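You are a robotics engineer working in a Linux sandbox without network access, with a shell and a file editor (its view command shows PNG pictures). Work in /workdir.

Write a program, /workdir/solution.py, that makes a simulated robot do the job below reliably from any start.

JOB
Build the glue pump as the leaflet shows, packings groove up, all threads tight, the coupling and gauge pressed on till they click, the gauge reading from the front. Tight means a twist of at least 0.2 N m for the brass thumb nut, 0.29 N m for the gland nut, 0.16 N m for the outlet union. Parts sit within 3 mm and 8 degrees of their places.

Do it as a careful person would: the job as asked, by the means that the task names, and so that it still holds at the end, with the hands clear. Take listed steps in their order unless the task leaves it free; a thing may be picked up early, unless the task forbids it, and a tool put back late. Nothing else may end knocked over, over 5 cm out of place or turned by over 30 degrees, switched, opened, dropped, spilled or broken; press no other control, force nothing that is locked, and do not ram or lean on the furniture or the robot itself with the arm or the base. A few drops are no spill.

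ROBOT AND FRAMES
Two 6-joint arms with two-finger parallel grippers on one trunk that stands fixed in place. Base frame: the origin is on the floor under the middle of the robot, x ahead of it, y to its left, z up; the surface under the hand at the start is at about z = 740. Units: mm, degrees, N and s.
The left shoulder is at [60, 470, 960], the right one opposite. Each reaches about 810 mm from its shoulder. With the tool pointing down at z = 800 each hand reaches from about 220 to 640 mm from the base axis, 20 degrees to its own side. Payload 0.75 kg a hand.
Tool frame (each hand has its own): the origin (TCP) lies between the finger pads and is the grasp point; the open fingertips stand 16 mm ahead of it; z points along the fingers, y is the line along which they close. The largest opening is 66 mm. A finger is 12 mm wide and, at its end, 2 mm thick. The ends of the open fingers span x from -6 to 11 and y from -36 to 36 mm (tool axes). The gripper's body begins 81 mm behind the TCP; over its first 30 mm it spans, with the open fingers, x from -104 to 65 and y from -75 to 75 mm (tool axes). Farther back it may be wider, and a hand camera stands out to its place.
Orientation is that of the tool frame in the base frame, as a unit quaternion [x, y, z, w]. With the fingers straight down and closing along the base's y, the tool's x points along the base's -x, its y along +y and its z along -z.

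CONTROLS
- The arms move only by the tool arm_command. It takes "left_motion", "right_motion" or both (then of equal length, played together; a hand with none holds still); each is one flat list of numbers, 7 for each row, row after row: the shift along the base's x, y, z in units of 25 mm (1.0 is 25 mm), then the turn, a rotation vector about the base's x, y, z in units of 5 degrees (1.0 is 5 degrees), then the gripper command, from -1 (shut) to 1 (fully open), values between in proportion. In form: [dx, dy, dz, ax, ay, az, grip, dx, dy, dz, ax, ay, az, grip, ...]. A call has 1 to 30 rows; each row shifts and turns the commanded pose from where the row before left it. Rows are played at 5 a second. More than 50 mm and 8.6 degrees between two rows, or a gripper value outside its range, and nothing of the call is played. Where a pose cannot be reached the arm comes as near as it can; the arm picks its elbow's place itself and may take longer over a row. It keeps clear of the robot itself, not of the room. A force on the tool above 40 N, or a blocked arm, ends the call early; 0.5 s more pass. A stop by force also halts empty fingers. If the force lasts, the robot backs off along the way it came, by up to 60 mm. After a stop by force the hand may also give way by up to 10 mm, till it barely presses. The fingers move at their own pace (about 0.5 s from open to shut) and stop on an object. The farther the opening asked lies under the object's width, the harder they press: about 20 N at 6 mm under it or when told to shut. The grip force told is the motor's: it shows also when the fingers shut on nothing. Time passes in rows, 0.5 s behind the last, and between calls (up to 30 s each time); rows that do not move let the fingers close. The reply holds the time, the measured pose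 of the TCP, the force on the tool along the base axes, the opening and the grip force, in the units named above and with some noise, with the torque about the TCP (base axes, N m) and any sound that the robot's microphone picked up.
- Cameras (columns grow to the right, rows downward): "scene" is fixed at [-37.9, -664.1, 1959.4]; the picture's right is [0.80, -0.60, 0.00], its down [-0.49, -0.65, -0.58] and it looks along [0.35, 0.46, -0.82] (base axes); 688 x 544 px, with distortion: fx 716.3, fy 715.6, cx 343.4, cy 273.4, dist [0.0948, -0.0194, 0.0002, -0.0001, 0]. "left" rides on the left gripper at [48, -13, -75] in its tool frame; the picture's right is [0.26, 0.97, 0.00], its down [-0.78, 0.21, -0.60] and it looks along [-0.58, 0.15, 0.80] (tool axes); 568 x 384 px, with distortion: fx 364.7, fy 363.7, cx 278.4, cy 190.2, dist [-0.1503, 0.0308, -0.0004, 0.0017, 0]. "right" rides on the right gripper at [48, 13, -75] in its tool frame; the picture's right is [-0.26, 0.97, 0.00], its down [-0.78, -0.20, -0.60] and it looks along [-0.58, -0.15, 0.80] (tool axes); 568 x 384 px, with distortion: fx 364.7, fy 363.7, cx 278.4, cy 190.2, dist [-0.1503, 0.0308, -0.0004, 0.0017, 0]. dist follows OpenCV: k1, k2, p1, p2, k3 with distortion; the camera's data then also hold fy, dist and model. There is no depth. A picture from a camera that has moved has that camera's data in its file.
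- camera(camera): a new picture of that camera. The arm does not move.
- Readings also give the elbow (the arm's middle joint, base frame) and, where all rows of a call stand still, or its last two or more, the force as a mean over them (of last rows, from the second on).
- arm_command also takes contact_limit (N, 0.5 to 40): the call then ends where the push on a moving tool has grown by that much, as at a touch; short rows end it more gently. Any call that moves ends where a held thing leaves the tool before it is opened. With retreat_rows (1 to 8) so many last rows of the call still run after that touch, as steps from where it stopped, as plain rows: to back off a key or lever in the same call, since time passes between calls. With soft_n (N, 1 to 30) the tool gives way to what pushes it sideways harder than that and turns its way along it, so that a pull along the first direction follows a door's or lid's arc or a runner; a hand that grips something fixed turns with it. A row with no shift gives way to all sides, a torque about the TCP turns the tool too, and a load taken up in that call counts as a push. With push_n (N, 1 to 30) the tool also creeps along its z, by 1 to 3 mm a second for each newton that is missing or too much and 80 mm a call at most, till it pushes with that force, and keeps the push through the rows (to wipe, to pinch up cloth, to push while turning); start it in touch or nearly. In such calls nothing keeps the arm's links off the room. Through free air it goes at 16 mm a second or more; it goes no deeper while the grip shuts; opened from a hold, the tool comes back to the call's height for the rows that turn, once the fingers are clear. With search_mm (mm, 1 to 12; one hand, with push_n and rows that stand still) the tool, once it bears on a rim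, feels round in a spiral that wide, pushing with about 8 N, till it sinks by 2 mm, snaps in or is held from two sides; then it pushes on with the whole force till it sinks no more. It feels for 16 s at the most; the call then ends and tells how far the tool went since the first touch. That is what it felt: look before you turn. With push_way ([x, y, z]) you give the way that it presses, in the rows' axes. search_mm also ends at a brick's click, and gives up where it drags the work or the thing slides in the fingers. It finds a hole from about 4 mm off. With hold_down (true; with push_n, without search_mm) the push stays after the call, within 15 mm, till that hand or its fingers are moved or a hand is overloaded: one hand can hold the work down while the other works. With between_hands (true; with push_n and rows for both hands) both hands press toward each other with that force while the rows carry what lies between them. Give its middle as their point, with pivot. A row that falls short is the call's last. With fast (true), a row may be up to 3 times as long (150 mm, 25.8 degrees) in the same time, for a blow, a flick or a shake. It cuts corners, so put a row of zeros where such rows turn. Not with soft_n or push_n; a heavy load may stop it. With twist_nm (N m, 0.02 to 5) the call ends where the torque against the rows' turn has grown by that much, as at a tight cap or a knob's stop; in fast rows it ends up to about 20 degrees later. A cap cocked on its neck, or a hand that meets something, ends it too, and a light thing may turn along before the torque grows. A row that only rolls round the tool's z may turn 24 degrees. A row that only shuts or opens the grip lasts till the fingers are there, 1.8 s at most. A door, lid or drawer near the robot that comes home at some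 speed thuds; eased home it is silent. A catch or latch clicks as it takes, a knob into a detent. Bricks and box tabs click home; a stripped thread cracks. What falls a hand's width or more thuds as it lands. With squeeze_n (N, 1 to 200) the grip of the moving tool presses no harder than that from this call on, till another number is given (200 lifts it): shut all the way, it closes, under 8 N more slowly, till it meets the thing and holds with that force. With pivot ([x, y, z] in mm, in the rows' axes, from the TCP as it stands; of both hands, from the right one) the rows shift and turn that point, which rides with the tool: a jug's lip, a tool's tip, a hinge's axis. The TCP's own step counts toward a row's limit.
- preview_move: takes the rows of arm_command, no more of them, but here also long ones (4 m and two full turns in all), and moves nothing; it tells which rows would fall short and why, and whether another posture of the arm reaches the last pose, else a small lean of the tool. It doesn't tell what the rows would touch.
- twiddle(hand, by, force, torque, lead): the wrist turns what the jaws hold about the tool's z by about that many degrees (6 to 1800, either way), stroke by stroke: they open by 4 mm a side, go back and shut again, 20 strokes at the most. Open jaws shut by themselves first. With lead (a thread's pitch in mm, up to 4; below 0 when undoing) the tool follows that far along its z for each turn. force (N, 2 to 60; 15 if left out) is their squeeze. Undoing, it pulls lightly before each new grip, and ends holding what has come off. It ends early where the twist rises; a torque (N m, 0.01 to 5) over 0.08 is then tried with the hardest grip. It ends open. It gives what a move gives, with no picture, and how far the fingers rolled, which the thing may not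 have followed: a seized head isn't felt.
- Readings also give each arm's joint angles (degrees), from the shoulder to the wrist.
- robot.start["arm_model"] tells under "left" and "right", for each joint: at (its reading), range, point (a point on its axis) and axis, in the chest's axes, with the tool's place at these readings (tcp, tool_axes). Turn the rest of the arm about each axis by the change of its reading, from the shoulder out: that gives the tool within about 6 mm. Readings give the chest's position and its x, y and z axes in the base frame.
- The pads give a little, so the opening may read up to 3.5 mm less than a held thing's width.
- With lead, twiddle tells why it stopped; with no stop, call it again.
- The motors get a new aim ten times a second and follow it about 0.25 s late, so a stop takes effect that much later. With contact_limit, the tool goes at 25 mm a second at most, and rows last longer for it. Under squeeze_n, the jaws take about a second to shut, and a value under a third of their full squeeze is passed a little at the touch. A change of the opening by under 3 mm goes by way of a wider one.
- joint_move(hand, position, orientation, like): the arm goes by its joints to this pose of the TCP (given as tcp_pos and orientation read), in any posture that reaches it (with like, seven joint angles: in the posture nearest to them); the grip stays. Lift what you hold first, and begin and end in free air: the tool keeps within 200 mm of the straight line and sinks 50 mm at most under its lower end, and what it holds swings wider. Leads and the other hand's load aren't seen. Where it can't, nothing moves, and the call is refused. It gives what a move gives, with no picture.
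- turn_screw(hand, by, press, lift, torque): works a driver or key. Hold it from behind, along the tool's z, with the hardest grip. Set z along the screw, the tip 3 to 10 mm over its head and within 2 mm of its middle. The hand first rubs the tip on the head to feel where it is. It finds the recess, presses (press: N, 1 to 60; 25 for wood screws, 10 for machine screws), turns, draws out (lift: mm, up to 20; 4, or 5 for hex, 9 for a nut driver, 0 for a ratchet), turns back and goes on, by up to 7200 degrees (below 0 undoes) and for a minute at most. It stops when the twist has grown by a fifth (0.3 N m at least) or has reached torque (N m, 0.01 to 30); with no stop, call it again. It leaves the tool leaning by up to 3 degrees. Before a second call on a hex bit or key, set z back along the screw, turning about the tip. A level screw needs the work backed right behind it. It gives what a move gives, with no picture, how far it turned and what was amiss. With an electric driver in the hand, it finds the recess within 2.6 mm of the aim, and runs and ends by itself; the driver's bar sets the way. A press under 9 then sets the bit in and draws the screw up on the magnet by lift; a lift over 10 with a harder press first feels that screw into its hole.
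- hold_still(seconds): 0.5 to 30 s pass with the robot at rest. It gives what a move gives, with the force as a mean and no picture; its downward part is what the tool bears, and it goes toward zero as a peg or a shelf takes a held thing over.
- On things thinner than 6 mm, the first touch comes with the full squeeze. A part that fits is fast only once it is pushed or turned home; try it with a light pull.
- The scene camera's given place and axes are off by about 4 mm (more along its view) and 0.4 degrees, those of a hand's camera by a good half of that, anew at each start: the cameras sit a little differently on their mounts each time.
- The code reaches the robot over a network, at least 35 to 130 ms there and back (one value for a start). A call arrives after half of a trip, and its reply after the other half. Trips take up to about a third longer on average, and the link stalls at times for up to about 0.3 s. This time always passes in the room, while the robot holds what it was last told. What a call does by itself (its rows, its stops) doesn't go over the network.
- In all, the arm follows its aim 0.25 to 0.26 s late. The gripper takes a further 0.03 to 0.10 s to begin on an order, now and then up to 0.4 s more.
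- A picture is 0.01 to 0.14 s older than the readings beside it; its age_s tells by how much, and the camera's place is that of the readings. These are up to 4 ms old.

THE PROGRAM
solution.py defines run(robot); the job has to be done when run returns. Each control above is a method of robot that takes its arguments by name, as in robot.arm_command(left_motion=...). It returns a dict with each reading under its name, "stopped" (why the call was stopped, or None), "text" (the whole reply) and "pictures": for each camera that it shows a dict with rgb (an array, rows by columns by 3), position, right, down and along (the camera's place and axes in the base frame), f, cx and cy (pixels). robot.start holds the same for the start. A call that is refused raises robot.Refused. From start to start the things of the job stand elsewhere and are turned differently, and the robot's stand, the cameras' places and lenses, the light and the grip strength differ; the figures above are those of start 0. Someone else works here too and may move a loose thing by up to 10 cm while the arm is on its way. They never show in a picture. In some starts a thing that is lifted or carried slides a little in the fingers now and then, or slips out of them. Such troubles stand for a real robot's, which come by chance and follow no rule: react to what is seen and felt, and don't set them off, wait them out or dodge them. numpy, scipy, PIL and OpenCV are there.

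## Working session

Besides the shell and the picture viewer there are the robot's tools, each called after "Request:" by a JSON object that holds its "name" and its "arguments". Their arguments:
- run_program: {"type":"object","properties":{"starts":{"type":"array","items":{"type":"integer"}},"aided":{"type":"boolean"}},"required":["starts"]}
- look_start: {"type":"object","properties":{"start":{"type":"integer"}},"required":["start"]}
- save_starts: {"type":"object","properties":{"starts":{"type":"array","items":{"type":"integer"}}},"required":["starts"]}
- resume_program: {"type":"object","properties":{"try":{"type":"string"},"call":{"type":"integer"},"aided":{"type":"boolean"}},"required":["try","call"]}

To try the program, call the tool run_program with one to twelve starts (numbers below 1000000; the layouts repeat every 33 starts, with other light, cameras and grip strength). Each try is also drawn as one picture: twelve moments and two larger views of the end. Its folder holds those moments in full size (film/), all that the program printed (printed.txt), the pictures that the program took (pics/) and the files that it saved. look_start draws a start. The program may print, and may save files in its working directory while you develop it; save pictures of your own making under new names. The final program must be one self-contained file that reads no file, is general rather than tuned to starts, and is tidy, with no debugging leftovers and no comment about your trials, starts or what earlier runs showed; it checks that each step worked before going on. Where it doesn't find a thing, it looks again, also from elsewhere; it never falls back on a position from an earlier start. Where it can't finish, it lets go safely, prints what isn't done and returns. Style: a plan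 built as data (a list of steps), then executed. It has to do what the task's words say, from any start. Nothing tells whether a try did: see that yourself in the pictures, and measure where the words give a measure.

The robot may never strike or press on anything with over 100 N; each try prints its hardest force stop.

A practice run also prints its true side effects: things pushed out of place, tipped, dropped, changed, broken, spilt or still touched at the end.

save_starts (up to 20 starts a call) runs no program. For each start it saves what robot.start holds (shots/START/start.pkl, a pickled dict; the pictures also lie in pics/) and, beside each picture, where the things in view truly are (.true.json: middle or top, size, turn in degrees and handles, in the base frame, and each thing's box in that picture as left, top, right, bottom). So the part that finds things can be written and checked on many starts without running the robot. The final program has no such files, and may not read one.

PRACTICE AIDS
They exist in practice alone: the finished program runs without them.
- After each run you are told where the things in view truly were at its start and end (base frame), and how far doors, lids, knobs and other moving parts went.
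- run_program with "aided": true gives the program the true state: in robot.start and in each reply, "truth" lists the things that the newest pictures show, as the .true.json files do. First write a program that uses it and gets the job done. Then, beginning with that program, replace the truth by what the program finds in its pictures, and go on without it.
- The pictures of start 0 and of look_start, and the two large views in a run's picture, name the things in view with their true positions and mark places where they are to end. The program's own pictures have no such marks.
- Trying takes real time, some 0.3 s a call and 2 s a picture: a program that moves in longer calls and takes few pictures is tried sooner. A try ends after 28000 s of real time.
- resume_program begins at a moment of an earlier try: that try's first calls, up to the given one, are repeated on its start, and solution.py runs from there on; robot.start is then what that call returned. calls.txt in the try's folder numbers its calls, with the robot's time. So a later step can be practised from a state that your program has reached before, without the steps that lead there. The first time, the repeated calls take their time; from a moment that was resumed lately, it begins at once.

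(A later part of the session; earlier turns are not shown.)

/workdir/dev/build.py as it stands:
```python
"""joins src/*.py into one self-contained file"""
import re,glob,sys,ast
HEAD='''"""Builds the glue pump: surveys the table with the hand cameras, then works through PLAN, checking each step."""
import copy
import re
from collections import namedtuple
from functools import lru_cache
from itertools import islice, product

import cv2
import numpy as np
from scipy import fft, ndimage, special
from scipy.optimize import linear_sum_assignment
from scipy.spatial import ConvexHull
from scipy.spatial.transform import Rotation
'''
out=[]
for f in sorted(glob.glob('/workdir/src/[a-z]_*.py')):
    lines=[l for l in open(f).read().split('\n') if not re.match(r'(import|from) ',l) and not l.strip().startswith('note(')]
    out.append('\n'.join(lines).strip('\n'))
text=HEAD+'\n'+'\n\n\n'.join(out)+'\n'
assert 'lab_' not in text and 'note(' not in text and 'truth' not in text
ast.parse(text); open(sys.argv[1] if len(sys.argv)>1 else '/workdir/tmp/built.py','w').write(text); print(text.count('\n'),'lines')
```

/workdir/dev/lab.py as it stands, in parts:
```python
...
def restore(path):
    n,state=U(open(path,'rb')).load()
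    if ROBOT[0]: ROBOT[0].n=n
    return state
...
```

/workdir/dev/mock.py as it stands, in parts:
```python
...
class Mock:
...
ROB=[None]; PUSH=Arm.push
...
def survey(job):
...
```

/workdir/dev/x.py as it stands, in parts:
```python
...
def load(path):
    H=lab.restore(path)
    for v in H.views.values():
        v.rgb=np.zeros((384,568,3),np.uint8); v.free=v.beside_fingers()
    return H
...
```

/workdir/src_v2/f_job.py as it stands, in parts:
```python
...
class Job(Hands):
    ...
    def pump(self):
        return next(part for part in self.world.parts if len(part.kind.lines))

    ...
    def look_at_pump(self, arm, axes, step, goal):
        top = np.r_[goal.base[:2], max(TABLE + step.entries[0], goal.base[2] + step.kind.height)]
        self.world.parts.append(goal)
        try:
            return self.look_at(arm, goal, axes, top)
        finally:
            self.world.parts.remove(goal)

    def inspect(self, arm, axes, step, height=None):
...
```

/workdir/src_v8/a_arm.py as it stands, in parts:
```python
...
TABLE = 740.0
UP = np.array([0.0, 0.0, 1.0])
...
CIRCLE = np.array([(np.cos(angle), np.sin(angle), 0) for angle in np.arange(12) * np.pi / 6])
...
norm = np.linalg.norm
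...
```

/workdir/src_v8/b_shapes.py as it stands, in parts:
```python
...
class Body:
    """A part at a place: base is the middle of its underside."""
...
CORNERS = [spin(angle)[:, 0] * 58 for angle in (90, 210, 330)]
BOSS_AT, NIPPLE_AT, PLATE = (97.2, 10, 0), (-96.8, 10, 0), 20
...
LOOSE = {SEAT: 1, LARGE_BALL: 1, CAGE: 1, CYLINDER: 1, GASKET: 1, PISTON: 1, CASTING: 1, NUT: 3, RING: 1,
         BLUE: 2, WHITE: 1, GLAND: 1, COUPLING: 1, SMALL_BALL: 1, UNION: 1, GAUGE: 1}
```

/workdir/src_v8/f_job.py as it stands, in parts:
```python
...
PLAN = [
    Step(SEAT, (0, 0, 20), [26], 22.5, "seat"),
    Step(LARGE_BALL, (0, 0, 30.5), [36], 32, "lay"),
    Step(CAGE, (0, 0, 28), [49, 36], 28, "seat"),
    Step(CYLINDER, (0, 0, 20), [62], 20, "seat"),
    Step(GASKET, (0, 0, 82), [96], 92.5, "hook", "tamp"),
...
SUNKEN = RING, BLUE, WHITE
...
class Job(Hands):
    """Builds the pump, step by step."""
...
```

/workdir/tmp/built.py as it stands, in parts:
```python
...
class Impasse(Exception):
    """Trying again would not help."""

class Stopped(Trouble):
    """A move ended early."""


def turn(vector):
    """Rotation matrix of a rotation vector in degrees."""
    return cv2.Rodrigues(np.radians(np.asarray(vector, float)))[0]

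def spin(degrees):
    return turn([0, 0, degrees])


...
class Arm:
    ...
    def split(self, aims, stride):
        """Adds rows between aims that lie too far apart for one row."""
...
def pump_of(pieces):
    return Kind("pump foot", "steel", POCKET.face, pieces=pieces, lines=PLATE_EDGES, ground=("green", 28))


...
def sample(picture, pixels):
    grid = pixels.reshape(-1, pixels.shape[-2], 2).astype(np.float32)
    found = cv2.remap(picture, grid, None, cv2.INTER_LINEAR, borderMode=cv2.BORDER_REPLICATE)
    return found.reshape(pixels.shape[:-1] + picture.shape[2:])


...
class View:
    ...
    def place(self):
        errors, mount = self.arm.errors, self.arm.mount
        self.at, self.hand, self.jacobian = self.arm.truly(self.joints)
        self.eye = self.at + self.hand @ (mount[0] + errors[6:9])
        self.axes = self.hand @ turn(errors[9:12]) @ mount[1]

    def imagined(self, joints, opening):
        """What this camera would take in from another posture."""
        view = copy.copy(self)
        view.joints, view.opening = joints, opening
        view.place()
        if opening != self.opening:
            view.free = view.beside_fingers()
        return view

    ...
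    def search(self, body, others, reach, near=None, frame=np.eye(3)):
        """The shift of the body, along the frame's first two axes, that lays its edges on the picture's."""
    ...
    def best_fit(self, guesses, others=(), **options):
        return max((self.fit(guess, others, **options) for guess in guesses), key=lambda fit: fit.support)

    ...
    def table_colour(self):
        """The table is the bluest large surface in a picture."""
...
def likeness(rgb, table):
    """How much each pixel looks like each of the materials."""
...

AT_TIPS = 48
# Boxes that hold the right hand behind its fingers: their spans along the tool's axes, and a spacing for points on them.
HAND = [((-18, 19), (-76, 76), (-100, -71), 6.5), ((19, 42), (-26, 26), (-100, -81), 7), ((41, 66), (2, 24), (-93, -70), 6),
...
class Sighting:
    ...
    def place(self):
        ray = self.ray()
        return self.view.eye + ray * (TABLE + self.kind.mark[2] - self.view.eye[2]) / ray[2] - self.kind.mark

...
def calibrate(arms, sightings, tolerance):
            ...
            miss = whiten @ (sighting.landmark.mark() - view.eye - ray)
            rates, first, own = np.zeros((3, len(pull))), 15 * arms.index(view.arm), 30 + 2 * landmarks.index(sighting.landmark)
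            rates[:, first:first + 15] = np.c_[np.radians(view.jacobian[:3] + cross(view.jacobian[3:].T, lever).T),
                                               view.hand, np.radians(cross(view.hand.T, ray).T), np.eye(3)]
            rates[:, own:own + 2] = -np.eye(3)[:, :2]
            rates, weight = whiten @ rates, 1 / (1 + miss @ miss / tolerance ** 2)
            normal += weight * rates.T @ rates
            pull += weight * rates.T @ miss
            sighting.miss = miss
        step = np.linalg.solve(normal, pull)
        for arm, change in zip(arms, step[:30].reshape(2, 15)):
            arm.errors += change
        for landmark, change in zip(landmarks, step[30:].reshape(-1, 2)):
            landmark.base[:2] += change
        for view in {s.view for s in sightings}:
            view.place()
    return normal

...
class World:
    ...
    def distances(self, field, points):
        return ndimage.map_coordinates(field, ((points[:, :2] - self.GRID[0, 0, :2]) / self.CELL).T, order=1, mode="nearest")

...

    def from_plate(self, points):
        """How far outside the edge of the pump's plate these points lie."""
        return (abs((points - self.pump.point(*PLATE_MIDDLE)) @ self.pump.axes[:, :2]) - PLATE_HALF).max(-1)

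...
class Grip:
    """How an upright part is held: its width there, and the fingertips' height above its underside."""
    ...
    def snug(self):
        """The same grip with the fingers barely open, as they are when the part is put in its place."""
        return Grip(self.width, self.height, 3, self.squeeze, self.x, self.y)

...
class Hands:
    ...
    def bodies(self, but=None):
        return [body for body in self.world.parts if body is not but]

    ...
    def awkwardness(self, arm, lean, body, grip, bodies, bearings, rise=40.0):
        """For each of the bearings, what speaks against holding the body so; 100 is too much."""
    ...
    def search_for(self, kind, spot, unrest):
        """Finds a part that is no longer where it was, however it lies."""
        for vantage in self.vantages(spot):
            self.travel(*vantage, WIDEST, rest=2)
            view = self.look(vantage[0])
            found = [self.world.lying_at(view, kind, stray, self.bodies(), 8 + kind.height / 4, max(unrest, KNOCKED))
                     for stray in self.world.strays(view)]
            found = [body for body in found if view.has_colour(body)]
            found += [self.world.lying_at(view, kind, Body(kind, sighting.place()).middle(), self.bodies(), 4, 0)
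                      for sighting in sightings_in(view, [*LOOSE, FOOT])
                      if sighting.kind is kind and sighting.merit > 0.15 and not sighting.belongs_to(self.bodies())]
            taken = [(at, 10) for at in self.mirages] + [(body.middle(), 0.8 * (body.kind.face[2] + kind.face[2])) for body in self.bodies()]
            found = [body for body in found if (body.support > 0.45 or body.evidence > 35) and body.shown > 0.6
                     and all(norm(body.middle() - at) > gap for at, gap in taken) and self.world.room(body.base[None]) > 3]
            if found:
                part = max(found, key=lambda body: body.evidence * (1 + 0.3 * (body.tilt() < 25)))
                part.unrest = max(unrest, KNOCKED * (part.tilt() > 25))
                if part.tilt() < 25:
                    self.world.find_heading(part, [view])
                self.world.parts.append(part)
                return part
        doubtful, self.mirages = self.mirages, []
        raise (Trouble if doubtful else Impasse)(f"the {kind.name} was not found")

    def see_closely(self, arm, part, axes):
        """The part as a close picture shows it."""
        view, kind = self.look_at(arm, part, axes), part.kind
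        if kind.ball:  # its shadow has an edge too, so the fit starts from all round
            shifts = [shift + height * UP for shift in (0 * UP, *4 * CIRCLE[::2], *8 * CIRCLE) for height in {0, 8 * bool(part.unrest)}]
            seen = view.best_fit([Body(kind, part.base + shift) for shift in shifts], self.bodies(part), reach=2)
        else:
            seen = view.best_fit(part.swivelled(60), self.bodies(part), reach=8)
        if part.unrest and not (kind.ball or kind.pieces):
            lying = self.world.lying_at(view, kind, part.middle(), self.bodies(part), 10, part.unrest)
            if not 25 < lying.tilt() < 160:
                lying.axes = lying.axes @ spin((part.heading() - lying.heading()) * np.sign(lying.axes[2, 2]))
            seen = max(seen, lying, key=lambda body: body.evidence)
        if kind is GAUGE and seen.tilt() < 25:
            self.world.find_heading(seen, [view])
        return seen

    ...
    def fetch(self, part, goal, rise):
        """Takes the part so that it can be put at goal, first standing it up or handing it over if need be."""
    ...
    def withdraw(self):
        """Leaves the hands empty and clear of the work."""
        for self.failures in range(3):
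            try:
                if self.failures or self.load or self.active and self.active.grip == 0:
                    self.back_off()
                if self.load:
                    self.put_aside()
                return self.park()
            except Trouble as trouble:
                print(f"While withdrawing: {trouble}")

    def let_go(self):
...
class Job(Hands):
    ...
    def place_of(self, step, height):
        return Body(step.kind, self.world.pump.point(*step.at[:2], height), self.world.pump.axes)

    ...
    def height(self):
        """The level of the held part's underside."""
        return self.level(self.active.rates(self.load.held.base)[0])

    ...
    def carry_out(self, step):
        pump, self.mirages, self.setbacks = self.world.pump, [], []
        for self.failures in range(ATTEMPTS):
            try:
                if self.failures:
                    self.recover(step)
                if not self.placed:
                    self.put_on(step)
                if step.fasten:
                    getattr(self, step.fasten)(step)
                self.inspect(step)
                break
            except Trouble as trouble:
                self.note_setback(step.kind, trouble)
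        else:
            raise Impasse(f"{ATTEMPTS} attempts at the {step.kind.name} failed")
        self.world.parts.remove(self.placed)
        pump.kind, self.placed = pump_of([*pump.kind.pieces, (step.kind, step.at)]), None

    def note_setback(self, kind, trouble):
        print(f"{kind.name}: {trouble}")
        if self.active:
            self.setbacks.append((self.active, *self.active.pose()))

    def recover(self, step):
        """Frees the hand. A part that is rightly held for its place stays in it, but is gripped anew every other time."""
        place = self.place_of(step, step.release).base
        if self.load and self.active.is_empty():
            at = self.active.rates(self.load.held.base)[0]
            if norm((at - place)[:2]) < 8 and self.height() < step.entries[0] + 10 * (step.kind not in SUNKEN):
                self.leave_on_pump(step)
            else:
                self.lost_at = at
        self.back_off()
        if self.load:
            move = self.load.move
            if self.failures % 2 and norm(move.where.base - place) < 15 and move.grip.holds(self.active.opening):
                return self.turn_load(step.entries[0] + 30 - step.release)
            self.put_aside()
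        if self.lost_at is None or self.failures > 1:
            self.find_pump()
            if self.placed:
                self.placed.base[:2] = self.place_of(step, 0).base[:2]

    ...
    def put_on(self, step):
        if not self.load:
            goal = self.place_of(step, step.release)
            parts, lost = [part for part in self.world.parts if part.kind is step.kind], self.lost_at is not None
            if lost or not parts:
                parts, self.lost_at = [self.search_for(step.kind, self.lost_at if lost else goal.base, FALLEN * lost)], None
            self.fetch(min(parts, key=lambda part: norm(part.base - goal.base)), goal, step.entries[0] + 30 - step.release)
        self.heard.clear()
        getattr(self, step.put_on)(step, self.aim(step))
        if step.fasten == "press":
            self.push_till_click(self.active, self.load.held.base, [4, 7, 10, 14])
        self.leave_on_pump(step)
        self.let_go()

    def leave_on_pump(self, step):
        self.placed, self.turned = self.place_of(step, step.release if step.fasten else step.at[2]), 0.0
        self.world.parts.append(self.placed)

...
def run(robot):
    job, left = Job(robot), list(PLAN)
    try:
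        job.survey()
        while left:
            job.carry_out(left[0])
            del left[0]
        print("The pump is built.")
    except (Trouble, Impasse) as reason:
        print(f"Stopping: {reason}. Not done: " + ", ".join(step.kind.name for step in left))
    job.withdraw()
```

```bash
cd /workdir; python3 - <<'E'
import re,glob,ast
for d in sorted(glob.glob('runs/046*')):
    out=[];tw=[];turned=0;ns=0;clicks=[]
    for l in open(d+'/notes.txt'):
        if ' prove ' in l: tw.append(max(ast.literal_eval(l.split('tw=')[1]))); 
        if ' stroke ' in l: turned=float(re.search(r'turned=([-\d.]+)',l)[1])
        if ' press ' in l: clicks.append(re.search(r'force=(\S+)',l)[1]+('!' if 'snap' in l else ''))
        if ' DONE ' in l:
            if tw: out.append(f"{re.search(r'step=(\d+)',l)[1]}:{max(tw):.2f}/{turned:.0f}")
            if clicks: out.append(','.join(clicks))
            tw=[];clicks=[]
    print(d[-4:],' '.join(out))
E
python3 - <<'E'
import cv2,numpy as np
ims=[cv2.imread(f'/workdir/runs/046_start{s}/film.png')[600:,60:580] for s in (1048,1053,1054,1050)]
cv2.imwrite('/workdir/tmp/a.jpg',np.hstack(ims))
E
```

```text
1045 8:0.30/2173 9:0.32/2167 10:0.47/2189 15:0.46/1444 4,7,10! 18:0.24/1072 4!
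1046 8:0.40/2178 9:0.34/2175 10:0.34/2168 15:0.46/1437 4,7! 18:0.33/1058 4!
1047 8:0.24/2175 9:0.27/2162 10:0.29/2174 15:0.53/1466 4! 18:0.21/1088
1048 8:0.32/2164 9:0.29/2183 10:0.26/2182 15:0.56/1470 4,7,10! 18:0.31/1083 4!
1049 8:0.31/2147 9:0.35/2167 10:0.31/2164 15:0.51/1464 4,7! 18:0.27/1075 4,7!
1050 8:0.31/2162 9:0.37/2198 10:0.32/2165 15:0.46/1436 4,7,10! 18:0.30/1075 4,7,10!
1051 8:0.31/2482 9:0.31/2161 10:0.26/2183 15:0.46/1544 4,7! 18:0.34/1055 4,7!
1052 8:0.36/2173 9:0.30/2162 10:0.31/2164 15:0.47/1441 4,7! 18:0.26/1089
1053 8:0.30/2170 9:0.32/2168 10:0.32/2160 15:0.48/1435 4,7,10,14,4,7! 18:0.25/1115 4,7,10,14,4!
1054 8:0.44/2183 9:0.36/2171 10:0.37/2168 15:0.50/1432 4,7! 18:0.29/1084 4!
1055 
1056 8:0.31/2166 9:0.37/2174 10:0.31/2163 15:0.58/1480 4,7! 18:0.28/1113 4!
```

View /workdir/tmp/a.jpg

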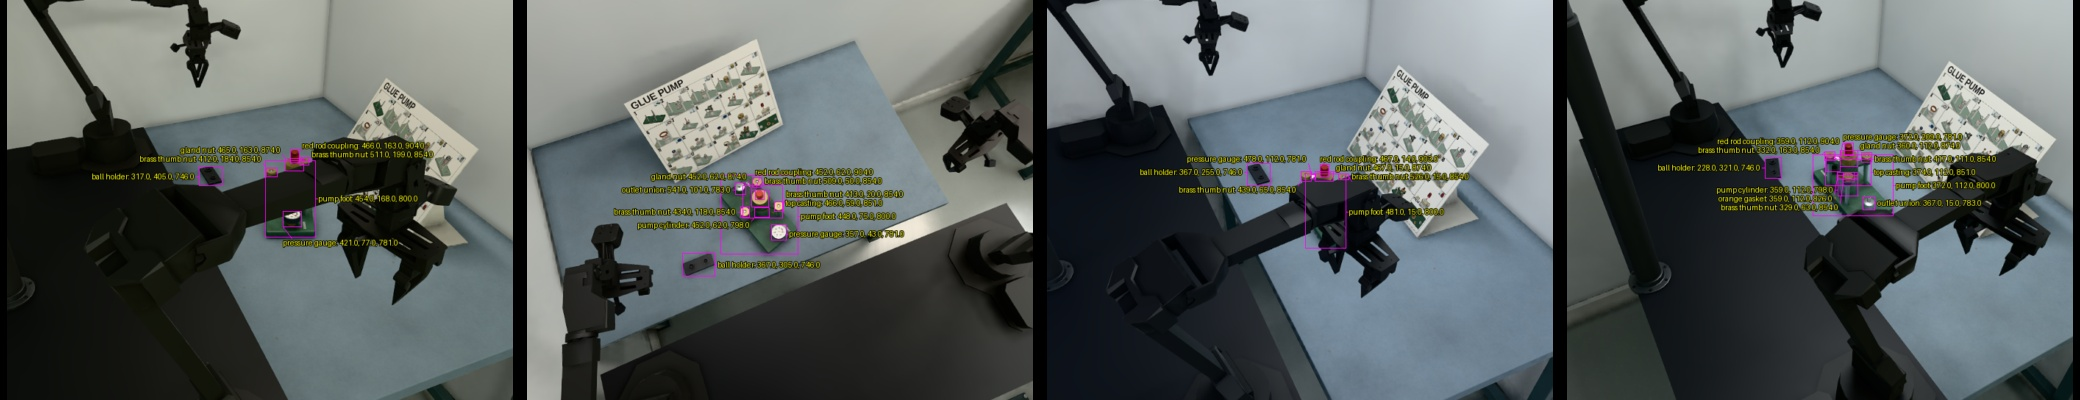

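```bash
cd /workdir; cat > tmp/e2.py <<'E'
import sys; sys.path.insert(0,'dev'); from ed import *
sub(J,'''            if norm((at - place)[:2]) < 8 and self.height() < step.entries[0] + 10 * (step.kind not in SUNKEN):
''','''            if norm((at - place)[:2]) < max(8, step.kind.radius / 2) and self.height() < step.entries[0] + 10 * (step.kind not in SUNKEN):
''')
sub(J,'''            if lost or not parts:
                parts, self.lost_at = [self.search_for(step.kind, self.lost_at if lost else goal.base, FALLEN * lost)], None
            self.fetch(''','''            if lost or not parts:
                parts, self.lost_at = [self.search_for(step.kind, self.lost_at if lost else goal.base, FALLEN * lost)], None
            self.fetch(''')
sub(J,'''            except Trouble as trouble:
                self.note_setback(step.kind, trouble)
''','''            except Missing as trouble:
                self.note_setback(step.kind, trouble)
                if searched or self.lost_at is None:
                    raise Impasse(trouble) from None
                searched, self.lost_at = True, None
                self.leave_on_pump(step)  # it may have fallen right into its place, so that is looked at next
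            except Trouble as trouble:
                self.note_setback(step.kind, trouble)
''')
sub(J,'''        pump, self.mirages, self.setbacks = self.world.pump, [], []
''','''        pump, searched, self.mirages, self.setbacks = self.world.pump, False, [], []
''')
sub(A,'''class Stopped(Trouble):
    """A move ended early."""
''','''class Stopped(Trouble):
    """A move ended early."""


class Missing(Trouble):
    """A part is nowhere on the table."""
''')
sub(H,'''raise (Trouble if doubtful else Impasse)(''','''raise (Trouble if doubtful else Missing)(''')
sub(H,'''            shifts = [shift + height * UP for shift in (0 * UP, *4 * CIRCLE[::2], *8 * CIRCLE) for height in {0, 8 * bool(part.unrest)}]
            seen = view.best_fit([Body(kind, part.base + shift) for shift in shifts], self.bodies(part), reach=2)
''','''            base = part.base.copy()
            if base[2] < TABLE + HOLDER + 2:
                base[2] = TABLE + HOLDER * (self.world.at_holder(view, base) and self.failures % 3 < 2)
            shifts = 0 * UP, *4 * CIRCLE[::2], *8 * CIRCLE
            seen = view.best_fit([Body(kind, base + shift) for shift in shifts], self.bodies(part), reach=2)
''')
sub(W,'''    def from_plate(self, points):
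''','''    def at_holder(self, view, spot):
        """Whether the black ball holder shows round that spot."""
        pixels = view.pixels(np.r_[spot[:2], TABLE + HOLDER] + np.array([13 * CIRCLE, 16 * CIRCLE]))
        black = likeness(sample(view.picture, pixels), view.table_colour())["black"]
        return black.mean() > 0.35 and self.distances(self.from_clutter, spot[None])[0] < 25

    def from_plate(self, points):
''')
sub(W,'''AT_TIPS = 48
''','''HOLDER = 8.0
AT_TIPS = 48
''')
E
python3 tmp/e2.py; grep -n "radius" src/b_shapes.py | head; python3 - <<'E'
import sys; sys.path[:0]=['/workdir/dev','/workdir/src']
import lab; from f_job import *
print({k.name:round(k.radius) for k in LOOSE})
import pickle
job=lab.restore('/workdir/runs/046_start1050/cp_16.pkl')
for n in 109,111,112,114:
    tag,view,bs=pickle.load(open(f'/workdir/runs/046_start1050/ov/{n:03d}.pkl','rb')); print(n,job.world.at_holder(view,bs[0][1]))
import json,glob
for s in (10,5,14,8,16):
    for f in glob.glob(f'/workdir/shots/{s}/pics/*scene*.true.json'):
        d=json.load(open(f))
        for t in (d if isinstance(d,list) else d['things']):
            if t['name']=='pump foot':
                ax=spin(t['yaw']); b=np.r_[t['centre'][:2],TABLE]-ax@[0,13,0]; boss=b+ax@BOSS_AT; nip=b+ax@NIPPLE_AT
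                print(s,b,t['yaw'],'boss',boss,[round(norm(boss[:2]-[60,y])) for y in (470,-470)],'nipple',nip,[round(norm(nip[:2]-[60,y])) for y in (470,-470)],'axis',[round(norm(b[:2]-[60,y])) for y in (470,-470)])
print(CORNERS,BOSS_AT)
E
cd tmp/m; (OMP_NUM_THREADS=1 timeout 400 python3 /workdir/dev/mock.py 10 > ../m10.txt 2>&1 &)
```

```text
9:    """A sort of part: turned outlines of (radius, height), listed outward over the top and on round.
35:        self.radius = (norm(self.cones[:, :2], axis=1) + self.cones[:, [2, 4]].max(1)).max()
59:        """Upright cylinders (x, y, radius, top) that together hold it."""
153:        """Upright cylinders (x, y, radius, top) that together hold it."""
156:            top = self.middle()[2] + upright * kind.height / 2 + aside * kind.radius
157:            return np.array([[*self.middle()[:2], np.hypot(aside * kind.height / 2, kind.radius), top]])
{'valve seat': 15, 'large ball': 9, 'ball cage': 18, 'cylinder': 27, 'gasket': 27, 'piston': 19, 'top casting': 69, 'thumb nut': 14, 'support ring': 13, 'blue packing': 13, 'white packing': 13, 'gland nut': 23, 'coupling': 11, 'small ball': 7, 'outlet union': 15, 'gauge': 22}
109 True
111 True
112 False
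114 False
10 [503.8 -43.0 740.0] -1.0 boss [601.1 -34.7 740.0] [740, 694] nipple [407.2 -31.3 740.0] [610, 559] axis [678, 616]
5 [551.0  11.3 740.0] -87.0 boss [566.1 -85.2 740.0] [751, 636] nipple [555.9 108.5 740.0] [614, 762] axis [672, 688]
14 [539.0  -0.1 740.0] -85.0 boss [557.5 -96.1 740.0] [754, 622] nipple [540.6  97.2 740.0] [608, 743] axis [671, 671]
8 [468.7 188.7 740.0] 154.0 boss [377.0 222.3 740.0] [402, 761] nipple [551.3 137.3 740.0] [593, 781] axis [496, 775]
16 [501.0 -41.5 740.0] 88.0 boss [494.4  56.0 740.0] [600, 682] nipple [ 487.6 -137.8  740.0] [743, 541] axis [675, 615]
[array([ 0.0, 58.0,  0.0]), array([-50.2, -29.0,   0.0]), array([ 50.2, -29.0,   0.0])] (97.2, 10, 0)
```

Request:
{"name": "look_start", "arguments": {"start": 10}}

```text
clock: 0.0
left_tcp_pos: [334.1, 118.1, 1048.3]
left_orientation: [0.001, 1.0, 0.005, -0.004]
left_contact_force: [0.9, -0.8, 0.4]
left_wrist_torque: [0.0, -0.01, -0.01]
left_opening: 66.0
left_finger_force: 0.1
left_joint angles: [52.1, 18.0, 0.0, 68.0, 0.0, 94.8, 52.0]
left_elbow: [151.9, 352.0, 1226.8]
right_tcp_pos: [373.9, -187.2, 1001.5]
right_orientation: [-0.001, 1.0, -0.004, -0.004]
right_contact_force: [0.3, -0.3, -0.2]
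right_wrist_torque: [0.0, 0.0, -0.01]
right_opening: 66.0
right_finger_force: 0.2
right_joint angles: [42.0, 13.4, 0.0, 83.7, 0.0, 83.7, 41.9]
right_elbow: [154.9, -384.9, 1238.0]
chest position: [-0.2, -0.0, 960.2]
chest axes: [[1.0, -0.0002, 0.0], [0.0002, 1.0, 0.0], [0.0, 0.0, 1.0]]
pictures: runs/047_start10/pics/000_scene.png, runs/047_start10/pics/000_right.png, runs/047_start10/pics/000_left.png
```

View /workdir/runs/047_start10/pics/000_scene.png

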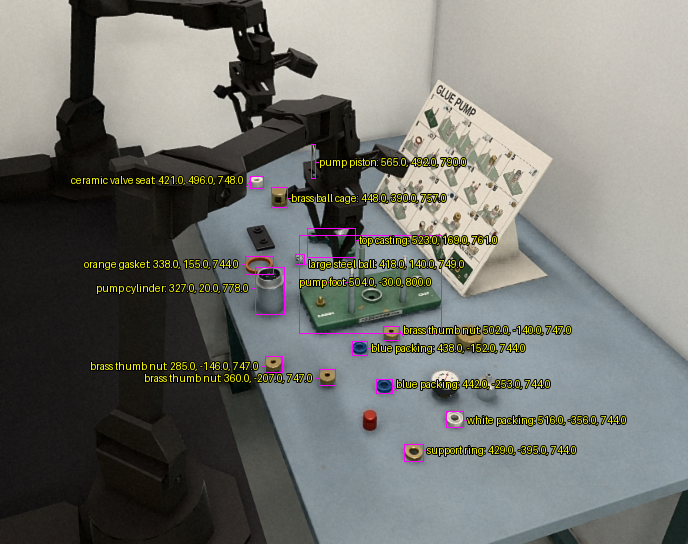

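```bash
cd /workdir; cat src/b_shapes.py | sed -n 95,214p
```

```text
        for x, y, r, top, r1, bottom in self.cones:
            away = eye[:2] - [x, y]
            if r == r1 and top - bottom > 4 and norm(away) > 1.3 * r:
                for side in -1, 1:
                    radial = spin(heading(away) + side * np.degrees(np.arccos(r / norm(away))))[:, 0]
                    lines.append((radial * r + [x, y, bottom], radial * r + [x, y, top], radial))
        for start, end, out in lines:
            count = max(1, int(norm(end - start) / step / 2))
            points = start + (np.arange(count)[:, None] + 0.5) / count * (end - start)
            edges.append(np.c_[points, np.tile(np.r_[(end - start) / norm(end - start), out], (count, 1))])
        if self.ball:
            # A polished ball shows its rim and, more clearly, the mirrored horizon.
            toward = (eye - self.ball * UP) / norm(eye - self.ball * UP)
            angles = np.linspace(0, 2 * np.pi, max(20, int(5 * self.ball / step)), endpoint=False)
            level = np.c_[np.cos(angles), np.sin(angles), 0 * angles]
            for out in toward + level, cross(toward, level[::2]):
                out /= norm(out, axis=1)[:, None]
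                along = np.roll(out, 1, 0) - np.roll(out, -1, 0)
                edges.append(np.c_[self.ball * (UP + out), along / norm(along, axis=1)[:, None], out])
        points, tangents, out = np.split(np.vstack(edges), 3, axis=1)
        shows = ~self.blocks(points + 0.12 * out, eye - points)
        return points[shows], tangents[shows]


class Body:
    """A part at a place: base is the middle of its underside."""

    def __init__(self, kind, base, axes=np.eye(3)):
        self.kind, self.base, self.axes = kind, np.array(base, float), axes
        self.support = self.shown = self.evidence = 0.0
        self.unrest = 0  # the largest tilt that a knock or a fall may have given it

    def point(self, *local):
        return self.base + self.axes @ np.array(local, float)

    def mark(self):
        return self.point(*self.kind.mark)

    def middle(self):
        return self.point(0, 0, self.kind.height / 2)

    def heading(self):
        return bearing_of(self.axes)

    def tilt(self):
        return np.degrees(np.arccos(np.clip(self.axes[2, 2], -1, 1)))

    def turned(self, vector, pivot):
        return Body(self.kind, pivot + turn(vector) @ (self.base - pivot), turn(vector) @ self.axes)

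    def swivelled(self, most):
        """The body, and if it is not round, the same turned about its axis by up to so many degrees."""
        return [self.turned(by * self.axes[:, 2], self.base) for by in (range(-most, most + 1, 6) if self.kind.pieces else [0])]

    def blocks(self, points, eye):
        return self.kind.blocks((points - self.base) @ self.axes, (eye - points) @ self.axes)

    def columns(self):
        """Upright cylinders (x, y, radius, top) that together hold it."""
        kind, (upright, aside) = self.kind, (abs(self.axes[2, 2]), norm(self.axes[:2, 2]))
        if self.tilt() > 25:
            top = self.middle()[2] + upright * kind.height / 2 + aside * kind.radius
            return np.array([[*self.middle()[:2], np.hypot(aside * kind.height / 2, kind.radius), top]])
        columns = kind.columns()
        return np.insert(self.base + columns[:, [0, 1, 3]] @ self.axes.T, 2, columns[:, 2], axis=1)


def resting(kind, rest, bearing, spot):
    """The part lying in one of its ways, its middle over a spot of the ground, its top toward bearing."""
    axes = spin(bearing) @ turn([0, rest[0], 0])
    return Body(kind, spot + rest[1] * UP - axes[:, 2] * [1, 1, 0] * kind.height / 2, axes)


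def polygon(corners):
    return [(*a, *b) for a, b in zip(corners, corners[1:] + corners[:1])]


PACKING = [(6.4, 0), (6.4, 8), (8.4, 8), (9.7, 5, 0), (11.1, 8), (13, 8), (13, 0)]
SEAT = Kind("valve seat", "white", (16, 8.8, 15), [(5.8, 0), (5.8, 13), (8.8, 16), (15, 16), (15, 0)])
LARGE_BALL = Kind("large ball", "mirror", (13, 0, 6.8), ball=9.5)
SMALL_BALL = Kind("small ball", "mirror", (9.6, 0, 5), ball=7)
CAGE = Kind("ball cage", "brass", (34, 0, 17.6), [(0, 34), (17.2, 34), (18.5, 32.7), (18.5, 0), (15.4, 0), (15.4, 31, 0), (0, 31)])
CYLINDER = Kind("cylinder", "steel", (76, 19.4, 22),
                [(19.4, 0, 0), (19.4, 76), (22, 76), (22, 62.3), (27, 62.3), (27, 59, 0), (23.6, 59, 0), (23.6, 0)])
GASKET = Kind("gasket", "orange", (8, 22.6, 27.4), [(22.6, 0), (22.6, 8), (27.4, 8), (27.4, 0)])
PISTON = Kind("piston", "white", (16, 0, 19), [(0, 101), (4, 101), (6, 98), (6, 16), (19, 16), (19, 0), (0, 0)])
NUT = Kind("thumb nut", "brass", (15, 4.3, 13.2),
           [(4.3, 0), (4.3, 15), (13.2, 15), (13.5, 5.5), (8.5, 5), (8.5, 0)])
RING = Kind("support ring", "brass", (8, 6.6, 13), [(6.3, 0), (6.3, 7), (7.5, 8), (13, 8), (13, 0)])
BLUE = Kind("blue packing", "blue", (8, 6.4, 13), PACKING)
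WHITE = Kind("white packing", "white", (8, 6.4, 13), PACKING)
GLAND = Kind("gland nut", "brass", (22, 6.7, 22.7), [(6.7, 16, 0), (6.7, 22), (22.8, 22), (22.8, 0), (18.5, 0), (18.5, 16, 0)])
COUPLING = Kind("coupling", "red", (24.5, 0, 10), [(0, 24.5), (10, 24.5), (10, 21.3), (7.5, 21.3, 0), (7.5, 17.4, 0), (11, 17.4),
                                                   (11, 0), (6.5, 0), (6.5, 11, 0), (0, 11)])
UNION = Kind("outlet union", "steel", (29, 0, 15), [(0, 45), (4, 45), (4, 31), (15, 29), (15, 0), (11.5, 0), (11.5, 25, 0), (0, 25)])
GAUGE = Kind("gauge", "white", (30, 20, 22.3), [(0, 30), (20, 30), (22.3, 29.5), (22.3, 27.5, 0), (22, 27.4, 0), (22, 14.3), (19.5, 12.3),
                                                (11.5, 12.3), (11.5, 0), (5.5, 0), (4.3, 1.5), (4.3, 12, 0), (0, 12)], period=360)
BOX = Kind("stuffing box", "steel", (43, 14, 18), [(13.7, 14, 0), (13.7, 41.5), (15, 43), (18, 43), (18, 17, 0), (28.1, 17), (28.1, 0)])
EAR = Kind("ear", "green", (17.2, 4.9, 11.2), [(4.9, 6, 0), (4.9, 17.2), (11.2, 17.2), (11.2, 6)])
POCKET = Kind("pocket", "steel", (26, 15.5, 19), [(5.8, 20), (15.5, 20.1, 0), (15.5, 26), (19, 26), (19, 20)])
STUD = Kind("stud", "steel", (121, 0, 3.5), [(0, 121), (2.9, 121), (4, 119.5, 0), (4, 97, 0), (6.5, 97), (6.5, 20), (0, 20)])
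BOSS = Kind("outlet boss", "steel", (34, 4.3, 11), [(4.3, 20, 0), (4.3, 32), (6.5, 34), (11, 34), (11, 20)])
NIPPLE = Kind("gauge nipple", "brass", (38, 0, 2.6), [(0, 38), (2.6, 38), (4, 36, 0), (4, 27.5), (7.7, 27.4, 0), (7.7, 20, 0), (0, 20)],
              lines=polygon([spin(angle) @ [9, 0, 27.5] for angle in range(30, 360, 60)]))
NEEDLE = 225
CORNERS = [spin(angle)[:, 0] * 58 for angle in (90, 210, 330)]
BOSS_AT, NIPPLE_AT, PLATE = (97.2, 10, 0), (-96.8, 10, 0), 20
CASTING = Kind("top casting", "steel", BOX.face, pieces=[(BOX, (0, 0, 0))] + [(EAR, at) for at in CORNERS], ground=("table", 48), period=120,
               lines=[np.array([(30, side, 15), (48, side, 15)]) @ spin(heading(at)).T for at in CORNERS for side in (-7.7, 7.7)])
PLATE_MIDDLE, PLATE_HALF = np.array([0, 13, 18]), np.array([122, 61])
PLATE_EDGES = polygon([PLATE_MIDDLE + [*PLATE_HALF * corner, 0] for corner in ((-1, -1), (1, -1), (1, 1), (-1, 1))])


def pump_of(pieces):
    return Kind("pump foot", "steel", POCKET.face, pieces=pieces, lines=PLATE_EDGES, ground=("green", 28))


FOOT = pump_of([(POCKET, (0, 0, 0)), (BOSS, BOSS_AT), (NIPPLE, NIPPLE_AT)] + [(STUD, at) for at in CORNERS])
LOOSE = {SEAT: 1, LARGE_BALL: 1, CAGE: 1, CYLINDER: 1, GASKET: 1, PISTON: 1, CASTING: 1, NUT: 3, RING: 1,
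         BLUE: 2, WHITE: 1, GLAND: 1, COUPLING: 1, SMALL_BALL: 1, UNION: 1, GAUGE: 1}
```

```bash
cd /workdir; sleep 150; cat tmp/m10.txt; cat > tmp/q4.py <<'E'
import sys; sys.path[:0]=['/workdir/dev','/workdir/src']
import mock; from mock import *
builtins.note=lambda *a,**k:None
M=ROB[0]=Mock(10); M.layout=10; job=M.job=Job(M); M.step=PLAN[0]; job.survey(); W=job.world; pump=W.pump
W.parts=[pump]; pump.kind=pump_of([*pump.kind.pieces]+[(s.kind,s.at) for s in PLAN[:16]])
arm=job.arms[1]; B=np.arange(40,111,5); print('   ',B)
for name,step,grip,rise in (('ball',PLAN[16],GRIPS[SMALL_BALL].snug(),31),('union',PLAN[17],GRIPS[UNION].snug(),49),('turn',PLAN[17],Grip(30,18,9,x=3),25)):
    goal=job.place_of(step,step.release); print(name)
    for lean in 36,43,50,57,64,71,78: print(lean,np.round(job.awkwardness(arm,lean,goal,grip,job.bodies(),B,rise)).astype(int))
E
cd tmp/m; OMP_NUM_THREADS=1 timeout 200 python3 ../q4.py
```

```text
10 t=1710 calls=926 pics=79 cpu=127 | {} | seat l22:12R r-12:137{hit:5} | ball l0:0R l0:0R r15:104 | cage l0:0R r22:42{hit:1} | cyli r22:25 | gask l0:0R r22:21 tamp arm=right lean=21.10 out=[-1.0  0.0  0.0] top=[-21.1   0.0   7.6] stroke=[-3.0  0.0 -8.6] went=[-3.0 -0.0 -8.6] F=[0.0 0.0 0.0] | pist l0:1R r29:32 | cast l8:2R r29:75 | nut r15:3R l29:38 Sl36/80:84 | nut r8:9 Sr15/130:39 | nut r29:37 Sr29/55:104{hit:1} | ring r29:35 | pack r22:35 | pack r29:36 | pack r29:35 | nut l0:0R r29:35 Sr29/80:72 | coup r22:36 Sr29/45:36{hit:9} | ball l0:1000 !no hand can move the small ball to its place r8:1007 !no hand can move the small ball to its place FAIL 2 attempts at the small ball failed | unio l-12:1005 !no hand can move the outlet union to its place l57:392R l0:1000 !no hand can move the outlet union to its place FAIL 2 attempts at the outlet union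 failed{leaflet:3} | gaug r-12:16 Sr-12/30:30{hit:17,table:43}
    [ 40  45  50  55  60  65  70  75  80  85  90  95 100 105 110]
ball
36 [8038 8416 8369 8179 7064 5444 5026 1000 1000 1000 1000 1000 1000 1000 1000]
43 [8285 8058 8358 8222 6983 5333 5054 4539 4482 1000 1000 1000 1000 1000 1000]
50 [10307 10626 10155  8233  6982  5242  4460  4218  3321  2411  1000  1000  1000  1000  1000]
57 [10675 10320  9547  8246  6572  3663  4470  4297  3121  2080  1000  1000  1000  1000  1000]
64 [10965 10575  9352  7912  5160  3302  4368  4353  3153  1851  1000  1000  1000  1000  1000]
71 [11419 10357  8774  6338  3726  3409  5043  4148  2820  1378  1000  1000  1000  1000  1000]
78 [11840  8924  6588  4238  2488  3331  4691  3834  2342   940  1000  1000  1000  1000  1000]
union
36 [7937 8412 8365 8178 7070 5458 4574 1000 1000 1000 1000 1000 1000 1000 1000]
43 [8278 7966 8352 8218 6978 5328 4062 3811 4712 1000 1000 1000 1000 1000 1000]
50 [8605 9074 8587 8226 6975 5236 4149 4402 4549 4833 1000 1000 1000 1000 1000]
57 [10659 10318  8513  8240  6566  3534  2787  4582  4649  4554  1000  1000  1000  1000  1000]
64 [10943 10569  8293  6896  4731  3406  2912  4445  4390  4179  1000  1000  1000  1000  1000]
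71 [11393  9553  7984  5877  4818  3376  2955  4389  4868  3804  2749  1000  1000  1000  1000]
78 [11812  8913  6577  4229  4799  3312  2946  4508  4954  3206  1000  1000  1000  1000  1000]
turn
36 [8162 8273 8466 8225 7065 5434 4965 1000 1000 1000 1000 1000 1000 1000 1000]
43 [8196 7835 8437 8222 7003 5315 3942 3906 5256 1000 1000 1000 1000 1000 1000]
50 [8731 9602 8462 8224 6995 5208 4035 3488 4407 4899 1000 1000 1000 1000 1000]
57 [10715 10212  9002  8236  6501  4319  3179  3513  4035  4988  1000  1000  1000  1000  1000]
64 [10887 10497  8216  6815  4719  4319  3169  3450  4591  4771  1000  1000  1000  1000  1000]
71 [11393  9917  7922  6272  4312  3965  2997  3439  5045  4849  3628  1000  1000  1000  1000]
78 [11825  8874  6540  4193  4382  4315  2786  3517  4696  4094  1000  1000  1000  1000  1000]
```

```bash
cd /workdir; cat > tmp/e3.py <<'E'
import sys; sys.path.insert(0,'dev'); from ed import *
sub(J,'''                if searched or self.lost_at is None:
''','''                if searched or not self.failures:
''')
sub(J,'''left))
    job.withdraw()''','''left))
    finally:
        job.withdraw()''')
sub(W,'''            sighting.miss = miss
''','')
sub(W,'''            view.place()
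    return normal
''','''            view.place()
''')
E
python3 tmp/e3.py; grep -n "= calibrate\|calibrate(" src/*.py; python3 dev/build.py; python3 dev/lint.py tmp/built.py; awk 'length>132 {print FILENAME": "FNR": "length}' src/*.py | wc -l; awk 'length>132' tmp/built.py; sed -n 1,94p src/b_shapes.py
```

```text
src/d_world.py:36:def calibrate(arms, sightings, tolerance):
src/d_world.py:128:            calibrate(self.arms, gather(clear, radius), tolerance)
src/d_world.py:139:        calibrate(self.arms, anchors, 2)
2192 lines
unused globals ['_', 'run']
unused def run
unused attrs []
long [(602, 141), (1409, 143), (1569, 141), (2050, 151)]
30
            self.read(self.robot.joint_move(hand=self.name, position=position.tolist(), like=self.reply[self.name + "_joint angles"],
UNION = Kind("outlet union", "steel", (29, 0, 15), [(0, 45), (4, 45), (4, 31), (15, 29), (15, 0), (11.5, 0), (11.5, 25, 0), (0, 25)])
GAUGE = Kind("gauge", "white", (30, 20, 22.3), [(0, 30), (20, 30), (22.3, 29.5), (22.3, 27.5, 0), (22, 27.4, 0), (22, 14.3), (19.5, 12.3),
BOX = Kind("stuffing box", "steel", (43, 14, 18), [(13.7, 14, 0), (13.7, 41.5), (15, 43), (18, 43), (18, 17, 0), (28.1, 17), (28.1, 0)])
NIPPLE = Kind("gauge nipple", "brass", (38, 0, 2.6), [(0, 38), (2.6, 38), (4, 36, 0), (4, 27.5), (7.7, 27.4, 0), (7.7, 20, 0), (0, 20)],
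CASTING = Kind("top casting", "steel", BOX.face, pieces=[(BOX, (0, 0, 0))] + [(EAR, at) for at in CORNERS], ground=("table", 48), period=120,
        points = body.base + np.vstack([(r0 + r1) / 2 * CIRCLE + (z0 + z1) / 2 * UP for _, _, r0, z0, r1, z1 in kind.cones]) @ body.axes.T
            cover = cv2.blur((like["green"] - like["table"]) * self.shows(pixels), (2 * wide + 1, 2 * deep + 1))[deep:-deep, wide:-wide]
            self.marked, self.surveyed = ndimage.binary_dilation(edgy > 0.35 * shown), copy.deepcopy((self.pump.base, self.pump.axes))
        """The ways (tilt, height, play in the tilt) in which a part may lie there: on the table, on the plate, or propped on its edge."""
        rests = [(tilt, height + rise, 0) for tilt, height in kind.rests(unrest) for rise in [0] * int(edge > -1) + [PLATE] * int(edge < 1)]
    near = (pillars[:, :2] + reach > points[:, :2].min(0, initial=1e4)) & (pillars[:, :2] - reach < points[:, :2].max(0, initial=-1e4))
TURNING_GRIPS.update({CAGE: TurningGrip(37, 6), CYLINDER: TurningGrip(47.5, 38, 18), PISTON: TurningGrip(12, 36), NUT: TurningGrip(27, 10),
                costs[index] = (max(stretch - 530, 0) ** 2 / 100 + max(stretch - 578, 0) ** 2 / 2 + (np.maximum(25 - margin, 0) ** 2).sum() / 4
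                    costs = self.awkwardness(arm, lean, body, grip, bodies, BEARINGS, 25) + lean ** 2 / 40 + 8 * (arm is not self.active)
            giver, taker = (min(costs, key=lambda way: costs[way].min() + 1e4 * (way[1] < lean)) for costs, lean in zip((take, put), leans))
            seen = view.best_fit([stood] + [plate.turned(by * UP, plate.base) for by in range(-4, 5, 2)], self.bodies(pump), reach=10)
            taken = [(at, 10) for at in self.mirages] + [(body.middle(), 0.8 * (body.kind.face[2] + kind.face[2])) for body in self.bodies()]
        lean = np.clip(lean_of(take) + turn_between(take.T @ part.axes, held.axes)[1], min(lean_of(take), -35), max(lean_of(take), 50))
            if norm((at - place)[:2]) < max(8, step.kind.radius / 2) and self.height() < step.entries[0] + 10 * (step.kind not in SUNKEN):
                choices += [(np.roll(costs, -index)[:width // stride + 1].max() + need / width + lean ** 2 / 40, Stroke(arm, lean, last + width, last))
                            for index, last in enumerate(bearings) for width in range(stride * (3 if need > 500 else 1), 181, stride)]
from a_arm import *
from functools import lru_cache
from scipy.spatial import ConvexHull


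# ------------------------------------------------------------------ the parts

class Kind:
    """A sort of part: turned outlines of (radius, height), listed outward over the top and on round.

    A corner with a third entry is too faint to look for. face: the height and the radii of the round top face.
    """

    def __init__(self, name, colour=None, face=None, profile=(), ball=0.0, pieces=(), lines=(), ground=None, period=0):
        self.name, self.colour, self.face, self.ball = name, colour, face, ball
        self.pieces, self.period = pieces, period
        self.ground = ground or face and ("table", face[2] + 8)
        if ball:
            profile = [(0.97 * ball * np.sin(a), ball * (1 + 0.97 * np.cos(a)), 0) for a in np.linspace(0, np.pi, 9)]
        self.cones, self.rings = np.zeros((0, 6)), np.zeros((0, 6))
        self.lines = np.array(lines, float).reshape(-1, 6)
        if len(profile):
            corners = np.array([corner[:2] for corner in profile], float)
            following = np.roll(corners, -1, 0)
            out = (following - corners)[:, ::-1] * [-1, 1] / norm(following - corners, axis=1)[:, None]
            out += np.roll(out, 1, 0)
            sharp = [len(corner) == 2 and corner[0] > 0 for corner in profile]
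            self.cones = np.c_[0 * corners, corners, following][corners[:, 0] + following[:, 0] > 0.01]
            self.rings = np.c_[0 * corners, corners, out / norm(out, axis=1)[:, None]][sharp]
        for piece, (x, y, z) in pieces:
            self.cones = np.vstack([self.cones, piece.cones + [x, y, 0, z, 0, z]])
            self.rings = np.vstack([self.rings, piece.rings + [x, y, 0, z, 0, 0]])
            self.lines = np.vstack([self.lines, piece.lines + [x, y, z] * 2])
        self.height = self.cones[:, 3].max()
        self.radius = (norm(self.cones[:, :2], axis=1) + self.cones[:, [2, 4]].max(1)).max()
        self.mark = np.array([0, 0, face[0] if face else self.height])

    def rests(self, steepest=180):
        """The ways in which it can lie on a table: (tilt, height of the middle of its underside)."""
        if self.ball or self.pieces or self is GASKET:
            return [(0, 0.0)]
        radii, heights = (np.linspace(self.cones[:, k], self.cones[:, k + 2], 21)[1::2] for k in (2, 3))
        centre = np.array([0, np.average(heights, weights=radii ** 2 * (self.cones[:, 3] - self.cones[:, 5]))])
        corners = np.vstack([self.cones[:, 2:4], self.cones[:, 2:4] * [-1, 1]])
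        hull, rests = ConvexHull(corners), []
        for ends, (out, up, offset) in zip(corners[hull.simplices], hull.equations):
            along = (ends - centre) @ [up, -out] / (-offset - up * centre[1])
            if out > -1e-6 and min(along) < -0.15 and max(along) > 0.15:
                rests.append((round(np.degrees(np.arccos(-up))), -offset))
        return sorted(rest for rest in rests if rest[0] <= steepest)

    @lru_cache(None)
    def rims(self):
        """Points all over it."""
        return np.vstack([[x, y, z] + r * CIRCLE for x, y, *ends in self.cones for r, z in np.linspace(ends[:2], ends[2:], 6)])

    @lru_cache(None)
    def columns(self):
        """Upright cylinders (x, y, radius, top) that together hold it."""
        tops = {}
        for x, y, r, z in self.cones[:, :4]:
            tops[x, y, r] = max(z, tops.get((x, y, r), 0))
        if self.ground and self.ground[0] == "green":
            tops.update({(x, y, 27): PLATE for x in np.linspace(-100, 100, 7) for y in (-27, 11, 49)})
        if self is CASTING:
            tops.update({(0.65 * x, 0.65 * y, 10): 19 for x, y, _ in CORNERS})
        return np.array([(x, y, r, z) for (x, y, r), z in tops.items()
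                         if not any(key[:2] == (x, y) and key[2] > r and top >= z for key, top in tops.items())])

    def blocks(self, starts, ways):
        """Which of these rays, in the part's own frame, hit it."""
        cx, cy, r0, z0, r1, z1 = self.cones.T
        (x, y, z), (dx, dy, dz) = starts.T[:, :, None], ways.T[:, :, None]
        x, y, flat = x - cx, y - cy, z0 == z1
        slope = (r1 - r0) / np.where(flat, 1, z1 - z0)
        r, dr = r0 + slope * (z - z0), slope * dz
        a, b, c = dx * dx + dy * dy - dr * dr + 1e-12, x * dx + y * dy - r * dr, x * x + y * y - r * r
        root = np.sqrt(np.maximum(b * b - a * c, 0))
        t = (z0 - z) / (dz + 1e-12)
        r = np.hypot(x + t * dx, y + t * dy)
        hit = flat & (t > 0) & ((r - r0) * (r - r1) <= 0)
        for t in (-b - root) / a, (-b + root) / a:
            hit |= ~flat & (root > 0) & (t > 0) & ((z + t * dz - z0) * (z + t * dz - z1) <= 0)
        return hit.any(1)

    def outline(self, eye, step):
        """Points and tangents of the edges that show from eye, in the part's own frame."""
        edges = []
        for x, y, r, z, out, up in self.rings:
            count = max(10, int(2 * np.pi * r / step))
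            angles = (np.arange(count) + 0.5) * 2 * np.pi / count
            radial = np.c_[np.cos(angles), np.sin(angles), 0 * angles]
            edges.append(np.c_[radial * r + [x, y, z], cross(UP, radial), radial * out + up * UP])
        lines = [(line[:3], line[3:], UP) for line in self.lines]
```

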